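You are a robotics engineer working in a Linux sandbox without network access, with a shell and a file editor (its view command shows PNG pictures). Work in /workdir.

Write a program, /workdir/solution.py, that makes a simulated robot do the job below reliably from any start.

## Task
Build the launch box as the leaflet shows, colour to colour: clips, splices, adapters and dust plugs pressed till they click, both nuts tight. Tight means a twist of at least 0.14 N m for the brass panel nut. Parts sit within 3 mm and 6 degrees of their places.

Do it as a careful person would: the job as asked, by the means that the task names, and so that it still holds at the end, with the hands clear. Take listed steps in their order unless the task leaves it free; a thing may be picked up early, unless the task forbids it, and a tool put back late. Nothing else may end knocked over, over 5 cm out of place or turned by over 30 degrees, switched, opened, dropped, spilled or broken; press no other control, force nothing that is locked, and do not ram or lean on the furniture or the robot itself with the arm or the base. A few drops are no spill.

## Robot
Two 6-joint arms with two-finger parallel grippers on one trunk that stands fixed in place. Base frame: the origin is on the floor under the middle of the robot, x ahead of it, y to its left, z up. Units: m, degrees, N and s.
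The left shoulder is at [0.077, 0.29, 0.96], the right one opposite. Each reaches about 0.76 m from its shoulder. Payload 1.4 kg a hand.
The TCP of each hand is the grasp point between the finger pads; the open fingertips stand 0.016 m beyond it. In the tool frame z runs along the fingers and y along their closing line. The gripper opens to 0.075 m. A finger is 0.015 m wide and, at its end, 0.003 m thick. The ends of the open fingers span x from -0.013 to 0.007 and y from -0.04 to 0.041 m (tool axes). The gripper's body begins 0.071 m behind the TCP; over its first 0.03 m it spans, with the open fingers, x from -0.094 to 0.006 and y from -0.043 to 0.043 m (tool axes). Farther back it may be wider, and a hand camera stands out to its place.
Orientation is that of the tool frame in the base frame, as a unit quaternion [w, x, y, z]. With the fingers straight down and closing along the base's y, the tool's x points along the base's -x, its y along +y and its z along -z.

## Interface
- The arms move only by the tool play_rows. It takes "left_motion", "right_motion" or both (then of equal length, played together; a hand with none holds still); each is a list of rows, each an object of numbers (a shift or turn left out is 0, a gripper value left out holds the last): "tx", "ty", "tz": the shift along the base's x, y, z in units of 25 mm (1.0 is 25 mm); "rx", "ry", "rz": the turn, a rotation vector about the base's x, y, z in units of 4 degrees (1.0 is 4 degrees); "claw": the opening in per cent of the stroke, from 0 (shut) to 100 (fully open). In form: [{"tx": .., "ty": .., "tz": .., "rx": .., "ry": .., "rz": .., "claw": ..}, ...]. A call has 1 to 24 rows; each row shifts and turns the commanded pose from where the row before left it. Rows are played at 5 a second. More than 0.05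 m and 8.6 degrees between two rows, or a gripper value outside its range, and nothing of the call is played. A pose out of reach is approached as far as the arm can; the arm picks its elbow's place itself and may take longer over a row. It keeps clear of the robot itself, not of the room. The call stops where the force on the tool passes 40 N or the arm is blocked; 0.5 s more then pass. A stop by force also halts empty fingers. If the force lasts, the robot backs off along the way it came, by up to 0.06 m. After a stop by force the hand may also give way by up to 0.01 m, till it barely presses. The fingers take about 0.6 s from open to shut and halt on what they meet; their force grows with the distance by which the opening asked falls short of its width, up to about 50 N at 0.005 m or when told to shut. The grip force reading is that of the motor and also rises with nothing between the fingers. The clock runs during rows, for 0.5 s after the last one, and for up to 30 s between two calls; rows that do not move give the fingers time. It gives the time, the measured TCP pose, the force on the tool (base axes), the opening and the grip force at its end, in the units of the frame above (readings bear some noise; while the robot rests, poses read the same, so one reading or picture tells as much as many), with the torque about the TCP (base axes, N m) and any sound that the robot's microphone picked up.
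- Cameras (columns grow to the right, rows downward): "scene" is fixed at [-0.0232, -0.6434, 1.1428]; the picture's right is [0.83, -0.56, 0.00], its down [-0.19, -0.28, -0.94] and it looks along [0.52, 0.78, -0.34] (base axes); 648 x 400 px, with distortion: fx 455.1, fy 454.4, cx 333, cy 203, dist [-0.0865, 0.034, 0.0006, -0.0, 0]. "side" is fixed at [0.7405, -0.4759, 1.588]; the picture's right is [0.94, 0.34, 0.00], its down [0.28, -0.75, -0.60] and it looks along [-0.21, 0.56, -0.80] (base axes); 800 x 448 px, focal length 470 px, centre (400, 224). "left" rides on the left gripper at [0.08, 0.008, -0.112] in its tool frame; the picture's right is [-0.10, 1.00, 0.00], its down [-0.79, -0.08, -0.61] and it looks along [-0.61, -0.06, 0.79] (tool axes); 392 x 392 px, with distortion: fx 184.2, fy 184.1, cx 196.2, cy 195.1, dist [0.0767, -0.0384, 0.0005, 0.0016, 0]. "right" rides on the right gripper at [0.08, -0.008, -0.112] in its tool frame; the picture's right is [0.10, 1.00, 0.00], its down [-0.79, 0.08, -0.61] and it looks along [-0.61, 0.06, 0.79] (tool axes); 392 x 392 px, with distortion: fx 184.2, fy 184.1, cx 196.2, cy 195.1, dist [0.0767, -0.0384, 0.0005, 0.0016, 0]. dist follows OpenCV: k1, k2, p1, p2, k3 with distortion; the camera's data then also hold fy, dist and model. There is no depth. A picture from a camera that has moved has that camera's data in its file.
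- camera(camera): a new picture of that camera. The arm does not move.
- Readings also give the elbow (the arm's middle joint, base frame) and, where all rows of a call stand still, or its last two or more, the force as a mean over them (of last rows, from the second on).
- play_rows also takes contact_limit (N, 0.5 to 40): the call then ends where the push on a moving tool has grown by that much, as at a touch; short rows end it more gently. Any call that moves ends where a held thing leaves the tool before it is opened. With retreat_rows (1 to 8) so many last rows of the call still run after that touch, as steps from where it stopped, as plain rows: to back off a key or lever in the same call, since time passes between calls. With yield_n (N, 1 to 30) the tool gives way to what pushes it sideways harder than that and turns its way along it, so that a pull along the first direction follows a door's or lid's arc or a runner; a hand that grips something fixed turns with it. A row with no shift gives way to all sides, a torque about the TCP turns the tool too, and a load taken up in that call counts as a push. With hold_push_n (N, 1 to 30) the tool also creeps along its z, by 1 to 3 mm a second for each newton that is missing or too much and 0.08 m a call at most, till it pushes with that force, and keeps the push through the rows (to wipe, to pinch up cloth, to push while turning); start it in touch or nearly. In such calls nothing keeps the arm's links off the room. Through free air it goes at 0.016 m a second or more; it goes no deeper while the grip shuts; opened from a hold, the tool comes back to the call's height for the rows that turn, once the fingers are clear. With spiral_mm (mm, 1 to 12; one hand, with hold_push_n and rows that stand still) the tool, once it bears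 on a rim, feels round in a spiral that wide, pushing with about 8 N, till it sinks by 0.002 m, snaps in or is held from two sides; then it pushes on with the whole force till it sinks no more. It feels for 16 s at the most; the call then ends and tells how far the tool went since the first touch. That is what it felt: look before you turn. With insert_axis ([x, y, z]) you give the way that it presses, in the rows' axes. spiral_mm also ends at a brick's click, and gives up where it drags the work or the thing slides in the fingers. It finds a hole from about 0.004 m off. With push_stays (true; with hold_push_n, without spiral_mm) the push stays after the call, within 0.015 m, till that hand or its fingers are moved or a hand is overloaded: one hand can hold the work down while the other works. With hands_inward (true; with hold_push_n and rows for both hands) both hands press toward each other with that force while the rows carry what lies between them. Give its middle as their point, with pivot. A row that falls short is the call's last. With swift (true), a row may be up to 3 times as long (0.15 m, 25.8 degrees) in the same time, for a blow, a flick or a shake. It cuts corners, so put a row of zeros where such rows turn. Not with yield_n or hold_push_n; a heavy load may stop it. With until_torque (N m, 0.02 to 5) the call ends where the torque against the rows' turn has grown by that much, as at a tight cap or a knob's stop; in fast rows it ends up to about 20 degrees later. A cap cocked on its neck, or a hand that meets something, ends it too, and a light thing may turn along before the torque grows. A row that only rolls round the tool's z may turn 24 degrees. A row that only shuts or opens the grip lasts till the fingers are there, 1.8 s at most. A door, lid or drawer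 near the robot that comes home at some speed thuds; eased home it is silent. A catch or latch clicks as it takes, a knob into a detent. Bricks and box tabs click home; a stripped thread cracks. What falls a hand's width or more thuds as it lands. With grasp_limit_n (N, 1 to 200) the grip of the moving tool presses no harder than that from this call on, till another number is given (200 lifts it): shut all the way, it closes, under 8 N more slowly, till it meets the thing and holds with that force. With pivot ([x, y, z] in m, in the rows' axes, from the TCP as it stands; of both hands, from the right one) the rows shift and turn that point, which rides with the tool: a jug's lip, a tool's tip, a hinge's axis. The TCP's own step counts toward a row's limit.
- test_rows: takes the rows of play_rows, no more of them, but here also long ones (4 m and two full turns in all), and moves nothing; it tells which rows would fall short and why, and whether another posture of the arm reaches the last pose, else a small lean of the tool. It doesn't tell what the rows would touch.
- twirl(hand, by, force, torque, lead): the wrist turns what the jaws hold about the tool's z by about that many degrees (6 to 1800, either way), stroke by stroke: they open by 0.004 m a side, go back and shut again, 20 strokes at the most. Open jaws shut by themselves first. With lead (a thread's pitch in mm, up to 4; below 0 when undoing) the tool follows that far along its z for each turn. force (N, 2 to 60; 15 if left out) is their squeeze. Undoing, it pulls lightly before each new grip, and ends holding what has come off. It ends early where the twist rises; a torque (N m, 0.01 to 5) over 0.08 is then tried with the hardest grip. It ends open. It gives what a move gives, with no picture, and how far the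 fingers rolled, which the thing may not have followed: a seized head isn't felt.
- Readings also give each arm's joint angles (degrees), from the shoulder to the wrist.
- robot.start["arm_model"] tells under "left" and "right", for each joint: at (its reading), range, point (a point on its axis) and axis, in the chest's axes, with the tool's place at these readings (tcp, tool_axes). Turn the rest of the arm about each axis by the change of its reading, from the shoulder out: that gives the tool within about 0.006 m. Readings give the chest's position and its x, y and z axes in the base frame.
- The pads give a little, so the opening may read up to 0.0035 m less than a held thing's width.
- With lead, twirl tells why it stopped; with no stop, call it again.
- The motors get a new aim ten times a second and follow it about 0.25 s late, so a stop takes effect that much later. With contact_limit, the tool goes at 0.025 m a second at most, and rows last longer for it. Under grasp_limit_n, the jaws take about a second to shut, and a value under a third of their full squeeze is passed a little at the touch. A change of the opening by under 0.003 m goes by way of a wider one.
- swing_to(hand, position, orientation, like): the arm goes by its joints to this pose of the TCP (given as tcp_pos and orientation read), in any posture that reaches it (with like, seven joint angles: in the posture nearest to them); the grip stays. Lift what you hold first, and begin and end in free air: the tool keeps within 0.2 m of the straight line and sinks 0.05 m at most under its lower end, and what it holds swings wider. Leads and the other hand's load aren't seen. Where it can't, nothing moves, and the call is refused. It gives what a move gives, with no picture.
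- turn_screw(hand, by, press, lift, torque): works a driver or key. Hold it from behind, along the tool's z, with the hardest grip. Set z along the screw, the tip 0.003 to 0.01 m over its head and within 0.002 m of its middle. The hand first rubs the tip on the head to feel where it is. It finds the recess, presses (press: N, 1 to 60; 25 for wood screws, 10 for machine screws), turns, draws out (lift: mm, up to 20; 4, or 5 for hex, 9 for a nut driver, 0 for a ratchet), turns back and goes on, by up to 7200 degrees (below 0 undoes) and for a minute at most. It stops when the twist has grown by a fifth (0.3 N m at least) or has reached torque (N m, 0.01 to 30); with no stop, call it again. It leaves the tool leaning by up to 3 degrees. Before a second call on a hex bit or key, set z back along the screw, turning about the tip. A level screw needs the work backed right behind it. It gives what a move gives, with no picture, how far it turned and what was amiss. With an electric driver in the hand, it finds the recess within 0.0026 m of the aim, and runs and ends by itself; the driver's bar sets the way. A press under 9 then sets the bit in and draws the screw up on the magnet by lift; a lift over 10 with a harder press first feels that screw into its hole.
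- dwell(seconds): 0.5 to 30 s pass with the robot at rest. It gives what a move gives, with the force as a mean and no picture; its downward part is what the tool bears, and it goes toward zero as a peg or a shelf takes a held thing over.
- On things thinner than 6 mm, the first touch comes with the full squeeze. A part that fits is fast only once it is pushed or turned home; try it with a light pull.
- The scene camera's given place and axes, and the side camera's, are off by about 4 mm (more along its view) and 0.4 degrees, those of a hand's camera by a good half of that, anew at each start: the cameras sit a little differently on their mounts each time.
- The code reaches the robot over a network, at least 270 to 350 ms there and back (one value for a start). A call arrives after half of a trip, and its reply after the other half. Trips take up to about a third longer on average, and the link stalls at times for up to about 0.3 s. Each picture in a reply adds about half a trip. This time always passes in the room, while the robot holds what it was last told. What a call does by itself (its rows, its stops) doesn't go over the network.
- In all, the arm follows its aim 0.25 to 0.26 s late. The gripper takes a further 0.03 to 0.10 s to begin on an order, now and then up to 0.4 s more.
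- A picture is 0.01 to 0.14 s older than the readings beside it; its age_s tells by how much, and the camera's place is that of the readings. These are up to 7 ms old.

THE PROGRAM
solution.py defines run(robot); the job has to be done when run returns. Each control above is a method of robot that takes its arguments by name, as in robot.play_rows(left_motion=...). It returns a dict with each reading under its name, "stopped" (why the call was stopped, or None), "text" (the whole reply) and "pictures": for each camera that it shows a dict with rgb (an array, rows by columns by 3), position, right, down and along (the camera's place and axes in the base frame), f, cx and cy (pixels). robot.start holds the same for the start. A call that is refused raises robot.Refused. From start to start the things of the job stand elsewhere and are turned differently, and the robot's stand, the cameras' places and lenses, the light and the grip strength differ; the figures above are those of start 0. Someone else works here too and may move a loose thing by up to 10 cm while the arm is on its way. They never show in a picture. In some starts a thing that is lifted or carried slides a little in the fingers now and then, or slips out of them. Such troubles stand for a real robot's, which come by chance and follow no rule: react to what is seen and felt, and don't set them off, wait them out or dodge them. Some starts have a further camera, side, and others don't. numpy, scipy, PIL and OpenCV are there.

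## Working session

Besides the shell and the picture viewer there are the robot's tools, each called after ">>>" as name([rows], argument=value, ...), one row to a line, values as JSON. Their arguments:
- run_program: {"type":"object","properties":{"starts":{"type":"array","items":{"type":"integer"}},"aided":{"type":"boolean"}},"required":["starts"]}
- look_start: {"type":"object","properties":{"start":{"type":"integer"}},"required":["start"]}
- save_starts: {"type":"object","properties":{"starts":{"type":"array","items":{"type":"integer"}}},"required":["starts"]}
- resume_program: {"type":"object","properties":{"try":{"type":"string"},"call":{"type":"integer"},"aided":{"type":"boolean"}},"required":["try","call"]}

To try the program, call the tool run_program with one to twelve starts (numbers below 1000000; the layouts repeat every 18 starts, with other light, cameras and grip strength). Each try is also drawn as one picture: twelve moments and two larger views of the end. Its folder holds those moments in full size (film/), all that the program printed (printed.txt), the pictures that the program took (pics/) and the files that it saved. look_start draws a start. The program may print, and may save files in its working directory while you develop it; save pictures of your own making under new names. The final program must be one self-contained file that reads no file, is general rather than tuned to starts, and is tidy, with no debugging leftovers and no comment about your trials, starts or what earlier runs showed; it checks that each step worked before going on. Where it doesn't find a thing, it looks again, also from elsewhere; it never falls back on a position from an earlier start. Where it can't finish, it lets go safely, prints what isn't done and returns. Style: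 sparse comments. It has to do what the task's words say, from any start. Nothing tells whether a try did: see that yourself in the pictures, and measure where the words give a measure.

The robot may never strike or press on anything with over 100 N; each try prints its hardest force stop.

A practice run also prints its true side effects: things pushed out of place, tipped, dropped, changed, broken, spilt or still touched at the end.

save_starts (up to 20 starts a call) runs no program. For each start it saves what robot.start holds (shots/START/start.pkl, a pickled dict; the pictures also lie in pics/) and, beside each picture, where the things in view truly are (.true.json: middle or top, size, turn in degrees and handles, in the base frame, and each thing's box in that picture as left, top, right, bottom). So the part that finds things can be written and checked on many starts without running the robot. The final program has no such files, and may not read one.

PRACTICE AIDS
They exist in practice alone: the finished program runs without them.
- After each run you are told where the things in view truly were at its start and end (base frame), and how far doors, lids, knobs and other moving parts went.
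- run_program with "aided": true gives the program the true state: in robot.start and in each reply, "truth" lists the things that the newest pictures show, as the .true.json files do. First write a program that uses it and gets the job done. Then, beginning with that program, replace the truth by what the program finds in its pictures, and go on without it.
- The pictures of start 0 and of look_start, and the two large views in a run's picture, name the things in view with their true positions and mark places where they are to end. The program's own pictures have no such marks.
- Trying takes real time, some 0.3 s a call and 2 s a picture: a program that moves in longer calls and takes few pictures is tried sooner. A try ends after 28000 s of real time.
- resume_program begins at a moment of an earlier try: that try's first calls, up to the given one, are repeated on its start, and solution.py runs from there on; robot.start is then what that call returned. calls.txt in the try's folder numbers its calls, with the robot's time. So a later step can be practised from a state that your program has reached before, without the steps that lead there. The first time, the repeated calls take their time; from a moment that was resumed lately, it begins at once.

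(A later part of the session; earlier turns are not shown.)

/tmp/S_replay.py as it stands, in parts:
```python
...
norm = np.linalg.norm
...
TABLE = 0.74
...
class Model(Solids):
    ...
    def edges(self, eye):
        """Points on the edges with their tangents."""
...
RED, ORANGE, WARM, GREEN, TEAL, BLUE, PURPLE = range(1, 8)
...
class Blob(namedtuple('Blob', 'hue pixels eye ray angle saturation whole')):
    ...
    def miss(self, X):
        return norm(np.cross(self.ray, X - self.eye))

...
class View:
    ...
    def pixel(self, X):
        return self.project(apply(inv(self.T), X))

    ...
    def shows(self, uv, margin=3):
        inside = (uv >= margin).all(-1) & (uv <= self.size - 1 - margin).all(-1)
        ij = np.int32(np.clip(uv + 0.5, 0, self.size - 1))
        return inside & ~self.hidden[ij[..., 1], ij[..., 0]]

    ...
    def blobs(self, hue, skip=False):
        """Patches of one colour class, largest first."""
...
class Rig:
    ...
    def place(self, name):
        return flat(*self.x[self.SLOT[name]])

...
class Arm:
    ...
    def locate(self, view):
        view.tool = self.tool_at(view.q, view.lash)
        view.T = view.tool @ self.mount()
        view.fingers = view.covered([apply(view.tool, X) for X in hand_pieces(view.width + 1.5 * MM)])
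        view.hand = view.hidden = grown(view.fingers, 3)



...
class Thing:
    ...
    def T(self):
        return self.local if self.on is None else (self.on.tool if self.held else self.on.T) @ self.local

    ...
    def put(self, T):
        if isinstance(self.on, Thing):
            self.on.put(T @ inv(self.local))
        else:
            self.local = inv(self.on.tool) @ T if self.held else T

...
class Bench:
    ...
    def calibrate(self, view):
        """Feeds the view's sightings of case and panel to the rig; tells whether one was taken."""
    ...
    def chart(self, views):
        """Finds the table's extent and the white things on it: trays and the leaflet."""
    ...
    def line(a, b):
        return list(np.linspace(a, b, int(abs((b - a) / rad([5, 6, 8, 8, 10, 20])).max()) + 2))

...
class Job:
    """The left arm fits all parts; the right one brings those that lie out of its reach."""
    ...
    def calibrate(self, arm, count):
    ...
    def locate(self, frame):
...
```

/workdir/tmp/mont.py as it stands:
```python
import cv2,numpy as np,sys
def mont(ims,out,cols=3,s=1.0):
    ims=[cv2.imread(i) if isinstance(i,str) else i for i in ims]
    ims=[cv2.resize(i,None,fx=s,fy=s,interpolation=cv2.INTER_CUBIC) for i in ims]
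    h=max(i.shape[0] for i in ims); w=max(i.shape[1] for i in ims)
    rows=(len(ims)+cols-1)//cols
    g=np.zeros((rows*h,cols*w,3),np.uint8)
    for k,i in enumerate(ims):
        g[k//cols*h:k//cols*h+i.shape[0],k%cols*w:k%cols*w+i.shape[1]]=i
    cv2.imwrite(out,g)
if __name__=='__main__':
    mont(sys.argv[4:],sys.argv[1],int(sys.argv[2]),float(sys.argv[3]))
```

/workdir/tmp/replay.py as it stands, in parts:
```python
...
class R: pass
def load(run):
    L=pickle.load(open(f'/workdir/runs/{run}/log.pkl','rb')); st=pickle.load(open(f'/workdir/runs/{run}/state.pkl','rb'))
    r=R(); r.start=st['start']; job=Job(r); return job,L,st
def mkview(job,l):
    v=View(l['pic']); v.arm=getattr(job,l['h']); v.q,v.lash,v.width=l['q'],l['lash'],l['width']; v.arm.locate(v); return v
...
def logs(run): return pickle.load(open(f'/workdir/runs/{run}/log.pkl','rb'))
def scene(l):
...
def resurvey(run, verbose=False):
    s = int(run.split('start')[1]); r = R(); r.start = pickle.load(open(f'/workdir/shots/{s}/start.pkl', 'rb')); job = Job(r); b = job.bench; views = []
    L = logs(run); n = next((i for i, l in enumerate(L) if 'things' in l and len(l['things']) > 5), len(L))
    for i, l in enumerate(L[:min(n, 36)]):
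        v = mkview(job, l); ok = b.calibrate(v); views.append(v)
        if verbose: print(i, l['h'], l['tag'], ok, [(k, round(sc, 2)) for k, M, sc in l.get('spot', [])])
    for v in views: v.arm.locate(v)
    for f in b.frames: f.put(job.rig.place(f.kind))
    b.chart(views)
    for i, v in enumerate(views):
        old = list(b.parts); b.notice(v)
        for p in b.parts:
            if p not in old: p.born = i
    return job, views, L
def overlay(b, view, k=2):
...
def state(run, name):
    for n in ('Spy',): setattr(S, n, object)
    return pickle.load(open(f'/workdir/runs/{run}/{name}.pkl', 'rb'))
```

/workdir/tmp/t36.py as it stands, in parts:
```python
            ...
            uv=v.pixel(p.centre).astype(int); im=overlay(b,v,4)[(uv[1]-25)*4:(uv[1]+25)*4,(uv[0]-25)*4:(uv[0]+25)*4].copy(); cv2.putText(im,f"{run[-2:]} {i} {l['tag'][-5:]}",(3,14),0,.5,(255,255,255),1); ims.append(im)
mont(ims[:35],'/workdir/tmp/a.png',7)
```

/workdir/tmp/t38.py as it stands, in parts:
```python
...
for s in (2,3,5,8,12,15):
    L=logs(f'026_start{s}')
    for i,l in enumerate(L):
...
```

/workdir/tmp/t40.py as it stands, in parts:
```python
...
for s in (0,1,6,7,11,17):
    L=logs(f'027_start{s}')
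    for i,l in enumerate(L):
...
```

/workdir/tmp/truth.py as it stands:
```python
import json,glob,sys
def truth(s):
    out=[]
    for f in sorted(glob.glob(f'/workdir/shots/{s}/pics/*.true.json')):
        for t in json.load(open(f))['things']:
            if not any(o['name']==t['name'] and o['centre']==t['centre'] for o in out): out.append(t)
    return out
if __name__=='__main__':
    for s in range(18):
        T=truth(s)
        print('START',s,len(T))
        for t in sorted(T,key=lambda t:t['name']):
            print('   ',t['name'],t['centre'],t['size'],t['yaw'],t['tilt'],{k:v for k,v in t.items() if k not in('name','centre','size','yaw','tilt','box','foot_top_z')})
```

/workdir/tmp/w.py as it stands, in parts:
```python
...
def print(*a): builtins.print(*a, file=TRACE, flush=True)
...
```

```bash
cd /workdir && sed -n '/do nut 2/,$p' runs/027_start0/trace.txt | head -9 | cut -c1-150; sed -n '832,850p' runs/027_start0/calls.txt | tr '\n' ';'; cd tmp; python3 - <<'E'
from replay import *
L=logs('027_start0'); print([(i,l['n'],l['h'][0],l['tag'][-8:]) for i,l in enumerate(L) if 815<l['n']<860])
j=state('027_start0','st_804'); print(j.bench.edges)
L=logs('027_start7'); print([(i,l['n'],l['h'][0],l['tag'][-8:]) for i,l in enumerate(L) if 410<l['n']<470])
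E
sed -n '/fit splice 2/,/do panel/p' ../runs/027_start7/trace.txt | head -24 | cut -c1-150; sed -n '/do nut 1/,/fit nut 1/p' ../runs/027_start7/trace.txt | cut -c1-150; sed -n 3p ../runs/027_start7/trace.txt
```

```text
 1099 #804 do nut 2
 1099 #804  inspect nut/3(472,-77,1.4 y0 t0)
            -> True nut/3(472,-80,0.0 y-9 t0)
 1117 #817  shift nut/3(472,-80,0.0 y-9 t0)
 1117 #817   take right nut/3(472,-80,0.0 y-9 t0) G(c0.3 p10 o37)
             -> width 20.4 grip [ 0.44  1.27  1.48  0.86 -0.7   0.18]
 1148 #836   set_down right 
  ! 843 play_rows None ['heard: thud']
 1159 #844  inspect nut/3(341,42,0.0 y-7 t0)
832 1142.8 s swing_to;833 1143.9 s swing_to;834 1145.3 s play_rows;835 1145.7 s camera;836 1147.5 s play_rows;837 1150.8 s play_rows;838 1151.3 s camera;839 1153.2 s play_rows;840 1154.2 s swing_to;841 1155.3 s swing_to;842 1156.4 s swing_to;843 1157.6 s play_rows;844 1159.3 s play_rows;845 1164.8 s play_rows;846 1169.3 s play_rows;847 1169.6 s camera;848 1171.9 s play_rows;849 1172.3 s camera;850 1178.0 s play_rows;[(117, 817, 'l', ' look_at'), (118, 821, 'r', ' 2 sight'), (119, 826, 'r', ' 2 sight'), (120, 835, 'r', 't 2 take'), (121, 838, 'r', 't 2 slid'), (122, 847, 'l', ' look_at'), (123, 849, 'l', ' look_at'), (124, 853, 'l', ' look_at'), (125, 855, 'l', ' look_at'), (126, 858, 'l', ' look_at')]
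[0.29 0.66]
[(71, 412, 'l', ' look_at'), (72, 416, 'l', ' 2 sight'), (73, 419, 'l', ' 2 sight'), (74, 424, 'l', 'e 2 take'), (75, 435, 'l', ' look_at'), (76, 437, 'l', ' look_at'), (77, 439, 'l', ' look_at'), (78, 441, 'l', ' look_at'), (79, 452, 'l', ' look_at'), (80, 454, 'l', ' look_at'), (81, 458, 'l', ' look_at'), (82, 460, 'l', ' look_at'), (83, 462, 'l', ' look_at'), (84, 464, 'l', ' look_at')]
  551 #425  fit splice 2
  ! 426 play_rows stopped in row 17 (left hand): the held thing left the tool; the commanded pose is now the measured one []
Trying again: the left arm stopped: stopped in row 17 (left hand): the held thing left the tool; the commanded pose is now the measured one.
  561 #431 do splice 2
  561 #431  inspect splice/7(469,375,0.0 y-43 t0)
            -> False splice/7(469,375,0.0 y-43 t0)
  569 #437  search 
  729 #557  inspect splice/7(447,448,1.2 y0 t0)
            -> True splice/7(449,446,0.0 y149 t180)
  752 #572  shift splice/7(449,446,0.0 y149 t180)
  752 #572   take left splice/7(449,446,0.0 y149 t180) G(c7.2 p36 o29)
Trying again: the splice is not where it was.
  768 #586 do splice 2
  768 #586  inspect splice/7(449,446,0.0 y149 t180)
            -> True splice/7(449,447,0.0 y149 t0)
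  773 #590  shift splice/7(449,447,0.0 y149 t0)
  773 #590   take left splice/7(449,447,0.0 y149 t0) G(c6.4 p20 o29)
             -> width 5.3 grip [-6.01 -1.01 -0.35  0.    0.2   1.56]
  807 #622   set_down left 
  830 #641  inspect splice/7(353,563,0.0 y-167 t0)
            -> True splice/7(351,561,0.0 y12 t0)
  835 #645  take left splice/7(351,561,0.0 y12 t0) G(c3.3 p0 o22)
            -> width 5.3 grip [ 0.01  1.04  0.5  -0.01 -0.7   1.58]
  857 #664  fit splice 2
  946 #740 do nut 1
  946 #740  inspect nut/3(395,-74,2.0 y0 t0)
            -> True adapter/3(395,-75,0.0 y43 t147)
  954 #746  inspect nut/3(342,460,1.2 y0 t0)
            -> False nut/3(342,460,1.2 y0 t0)
  964 #750  inspect adapter/3(402,-174,-1.2 y0 t0)
            -> True nut/3(403,-174,0.0 y10 t0)
  974 #755  shift nut/3(403,-174,0.0 y10 t0)
  974 #755   take right nut/3(403,-174,0.0 y10 t0) G(c0.3 p10 o37)
Trying again: the nut is not where it was.
  981 #760 do nut 1
  981 #760  inspect adapter/3(608,-107,0.2 y0 t0)
            -> True adapter/3(610,-107,0.0 y134 t0)
  990 #768  inspect adapter/3(585,-392,-31.5 y0 t0)
            -> False adapter/3(582,-391,-17.2 y0 t0)
  997 #772  inspect nut/3(492,-204,1.2 y0 t0)
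            -> True nut/3(493,-204,0.0 y-0 t0)
 1005 #778  shift nut/3(493,-204,0.0 y-0 t0)
 1005 #778   take right nut/3(493,-204,0.0 y-0 t0) G(c0.3 p0 o37)
             -> width 20.4 grip [ 1.1   0.29 -1.39  0.14 -0.74  0.01]
 1026 #794   set_down right 
 1050 #813  inspect nut/3(335,13,0.0 y143 t0)
            -> True nut/3(335,12,0.0 y2 t0)
 1074 #829  take left nut/3(335,12,0.0 y2 t0) G(c0.5 p0 o37)
            -> width 20.4 grip [ 0.12  0.55 -0.17 -0.49 -0.26  0.19]
 1085 #838  fit nut 1
   clip/1(358,253,-0.2 y0 t0) plug/3(606,329,-0.4 y0 t0) clip/1(656,213,-1.3 y0 t0) plug/6(679,70,0.1 y0 t0) splice/7(660,220,12.3 y0 t0) spool/3(423,644,11.2 y0 t0) plug/4(503,55,1.9 y0 t0) plug/5(441,64,1.7 y0 t0) splice/7(591,-41,-0.8 y0 t0) adapter/4(364,62,0.7 y0 t0) adapter/6(364,-26,0.1 y0 t0) spool/2(356,471,10.4 y0 t0) plug/3(286,380,-10.2 y0 t0) nut/3(396,-74,1.5 y0 t0) adapter/3(403,-174,-1.3 y0 t0) adapter/3(609,-107,-0.5 y0 t0) adapter/5(499,-166,1.0 y0 t0) plug/3(735,-391,-9.3 y0 t0) spool/2(505,-391,-21.5 y0 t0) adapter/3(535,-390,-2.8 y0 t0) adapter/3(587,-390,-2.8 y0 t0) adapter/3(409,-391,-2.8 y0 t0) plug/3(353,-391,-0.1 y0 t0) tray/None(365,138,0.0 y0 t0) leaflet/None(805,169,0.0 y3 t0) tray/None(495,-37,0.0 y0 t0)
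```

```bash
cd /workdir/tmp && python3 - <<'E'
from replay import *
L=logs('027_start7'); print([(i,l['n'],l['h'][0],l['tag'][-8:]) for i,l in enumerate(L) if 740<l['n']<762])
from mont import mont
ims=[]
def crop(run,i,X,r=22,k=5):
    l=logs(run)[i]; b,v,arm=scene(l); uv=v.pixel(np.array(X)).astype(int); im=cv2.resize(np.uint8(v.rgb[...,::-1]),None,fx=k,fy=k,interpolation=cv2.INTER_CUBIC)
    im=im[max(uv[1]-r,0)*k:(uv[1]+r)*k,max(uv[0]-r,0)*k:(uv[0]+r)*k].copy(); bl=[x for x in v.blobs(WARM) if x.miss(np.array(X))<.015]
    cv2.putText(im,f"{i} {bl and round(float(bl[0].saturation),2)}",(3,14),0,.5,(255,255,255),1); ims.append(im)
ii=[i for i,l in enumerate(L) if 740<l['n']<747]
for i in ii: crop('027_start7',i,[.395,-.075,.749])
for i in [i for i,l in enumerate(L) if 750<l['n']<756]: crop('027_start7',i,[.403,-.174,.749])
for i in [i for i,l in enumerate(L) if 760<l['n']<769]: crop('027_start7',i,[.61,-.107,.753])
for i in (120,121):
    l=logs('027_start0')[i]; b,v,arm=scene(l); ims.append(cv2.resize(overlay(b,v,1)[:300],(287,220)))
mont(ims,'/workdir/tmp/a.png',4)
E
```

```text
[(129, 742, 'l', ' look_at'), (130, 746, 'l', ' look_at'), (131, 748, 'l', ' look_at'), (132, 750, 'l', ' look_at'), (133, 753, 'r', ' look_at'), (134, 755, 'r', ' look_at'), (135, 757, 'r', ' 1 sight')]
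```

View /workdir/tmp/a.png

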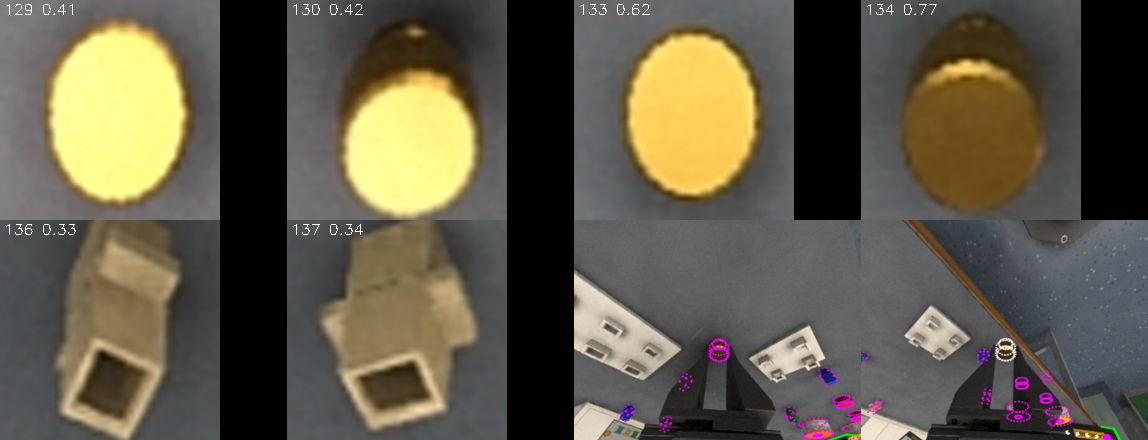

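```bash
cd /workdir/tmp && cat > t41.py <<'E'
from replay import *
from mont import mont
import os
out={}
for s in range(18):
    run=next(r for r in (f'027_start{s}',f'026_start{s}') if os.path.exists('/workdir/runs/'+r))
    r=R(); r.start=pickle.load(open(f'/workdir/shots/{s}/start.pkl','rb')); job=Job(r); b=job.bench; L=logs(run); views=[]
    n=next(i for i,l in enumerate(L) if len(l['things'])>5)
    for l in L[:n]:
        v=mkview(job,l); b.calibrate(v); views.append(v)
    for v in views: v.arm.locate(v)
    for f in b.frames: f.put(job.rig.place(f.kind))
    out[s]=(job,views)
    for a in (job.left,job.right): a.robot=None
pickle.dump(out,open('/tmp/surveys.pkl','wb'))
E
time python3 t41.py; cat > t42.py <<'E'
from replay import *
from mont import mont
D=pickle.load(open('/tmp/surveys.pkl','rb')); ims=[]
G=np.stack(np.meshgrid(np.arange(0.2,0.62,.002),np.arange(-0.5,0.9,.002),TABLE),-1)[:,:,0]
for s,(job,views) in D.items():
    b=job.bench; b.chart(views); acc=[]
    for v in views:
        uv=v.pixel(G); v.hidden=v.hand; ok=v.shows(uv)&(norm(G-v.T[:3,3],axis=-1)<.45)&((G-v.T[:3,3])@v.T[:3,2]>.05)
        im=cv2.remap(np.float32(v.balanced),*np.float32(uv).transpose(2,0,1),cv2.INTER_LINEAR); im[~ok]=np.nan; acc.append(im)
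    im=np.uint8(np.nan_to_num(np.nanmedian(acc,0)).clip(0,255))[...,::-1].copy()
    x,y=((b.edges-[.2,-.5])/.002).astype(int); cv2.line(im,(x,0),(x,y),(0,0,255)); cv2.line(im,(x,y),(300,y),(0,0,255))
    im=im[::-1].copy(); cv2.putText(im,f"{s} {b.edges.round(3)}",(3,14),0,.45,(255,255,255),1); ims.append(im)
mont(ims,'/workdir/tmp/a.png',9)
E
python3 t42.py 2>&1 | grep -v Warn | head -5
```

```text
Traceback (most recent call last):
  File "/workdir/tmp/t42.py", line 3, in <module>
    D=pickle.load(open('/tmp/surveys.pkl','rb')); ims=[]
EOFError: Ran out of inputbash:  7312 Killed                     python3 t41.py

real	2m57.773s
user	2m45.306s
sys	0m35.785s
```

View /workdir/tmp/a.png

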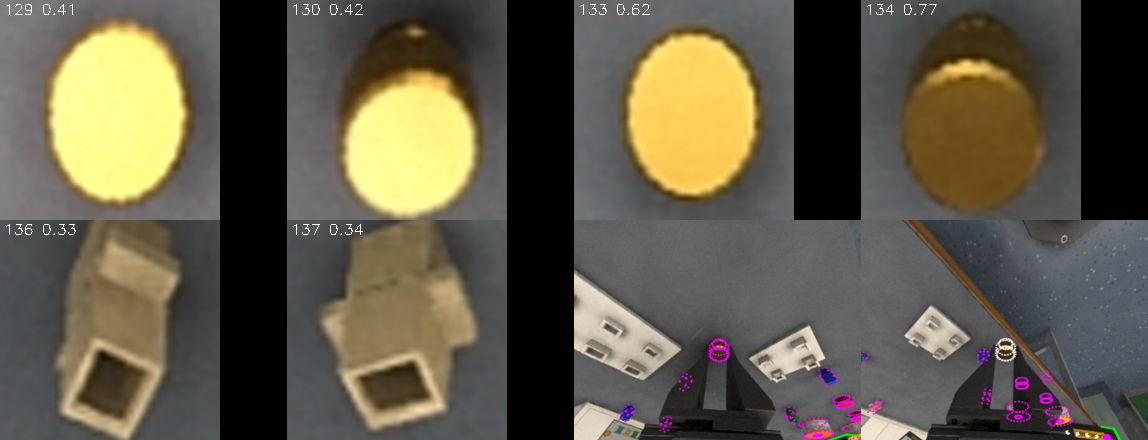

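```bash
cd /workdir/tmp && cat > t41.py <<'E'
from replay import *
import os
for s in map(int,sys.argv[1:]):
    run=next(r for r in (f'027_start{s}',f'026_start{s}') if os.path.exists('/workdir/runs/'+r))
    r=R(); r.start=pickle.load(open(f'/workdir/shots/{s}/start.pkl','rb')); job=Job(r); b=job.bench; L=logs(run); views=[]
    n=next(i for i,l in enumerate(L) if len(l['things'])>5)
    for l in L[:n]:
        v=mkview(job,l); b.calibrate(v); views.append(v)
    for v in views: v.arm.locate(v)
    for f in b.frames: f.put(job.rig.place(f.kind))
    pickle.dump([dict(pic=l['pic'],T=v.T,tool=v.tool,width=v.width,h=l['h'],things=[(f.kind,None,f.T,None) for f in b.frames],truth=l['truth']) for l,v in zip(L,views)],open(f'/tmp/survey{s}.pkl','wb'))
E
export OMP_NUM_THREADS=1 OPENBLAS_NUM_THREADS=1; rm /tmp/surveys.pkl; python3 t41.py 0 1 2 3 4 5 6 7 8 & python3 t41.py 9 10 11 12 13 14 15 16 17; wait
cat >> replay.py <<'E'
def survey(s):
    L = pickle.load(open(f'/tmp/survey{s}.pkl', 'rb')); sc = [scene(l) for l in L]
    return sc[0][0], [x[1] for x in sc], L
E
cat > t42.py <<'E'
from replay import *
from mont import mont
ims=[]
G=np.stack(np.meshgrid(np.arange(0.2,0.62,.002),np.arange(-0.5,0.9,.002),TABLE),-1)[:,:,0]
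for s in range(18):
    b,views,_=survey(s); b.chart(views); acc=[]
    for v in views:
        uv=v.pixel(G); v.hidden=v.hand; ok=v.shows(uv)&(norm(G-v.T[:3,3],axis=-1)<.45)&((G-v.T[:3,3])@v.T[:3,2]>.05)
        im=cv2.remap(np.float32(v.balanced),*np.float32(uv).transpose(2,0,1),cv2.INTER_LINEAR); im[~ok]=np.nan; acc.append(im)
    im=np.uint8(np.nan_to_num(np.nanmedian(acc,0)).clip(0,255))[...,::-1].copy()
    x,y=((b.edges-[.2,-.5])/.002).astype(int); cv2.line(im,(x,0),(x,y),(0,0,255)); cv2.line(im,(x,y),(300,y),(0,0,255))
    im=im[::-1].copy(); cv2.putText(im,f"{s} {b.edges.round(3)}",(3,14),0,.45,(255,255,255),1); ims.append(im)
mont(ims,'/workdir/tmp/a.png',9)
E
python3 t42.py 2>&1 | grep -v Warn | head -5
```

```text
  im=np.uint8(np.nan_to_num(np.nanmedian(acc,0)).clip(0,255))[...,::-1].copy()
```

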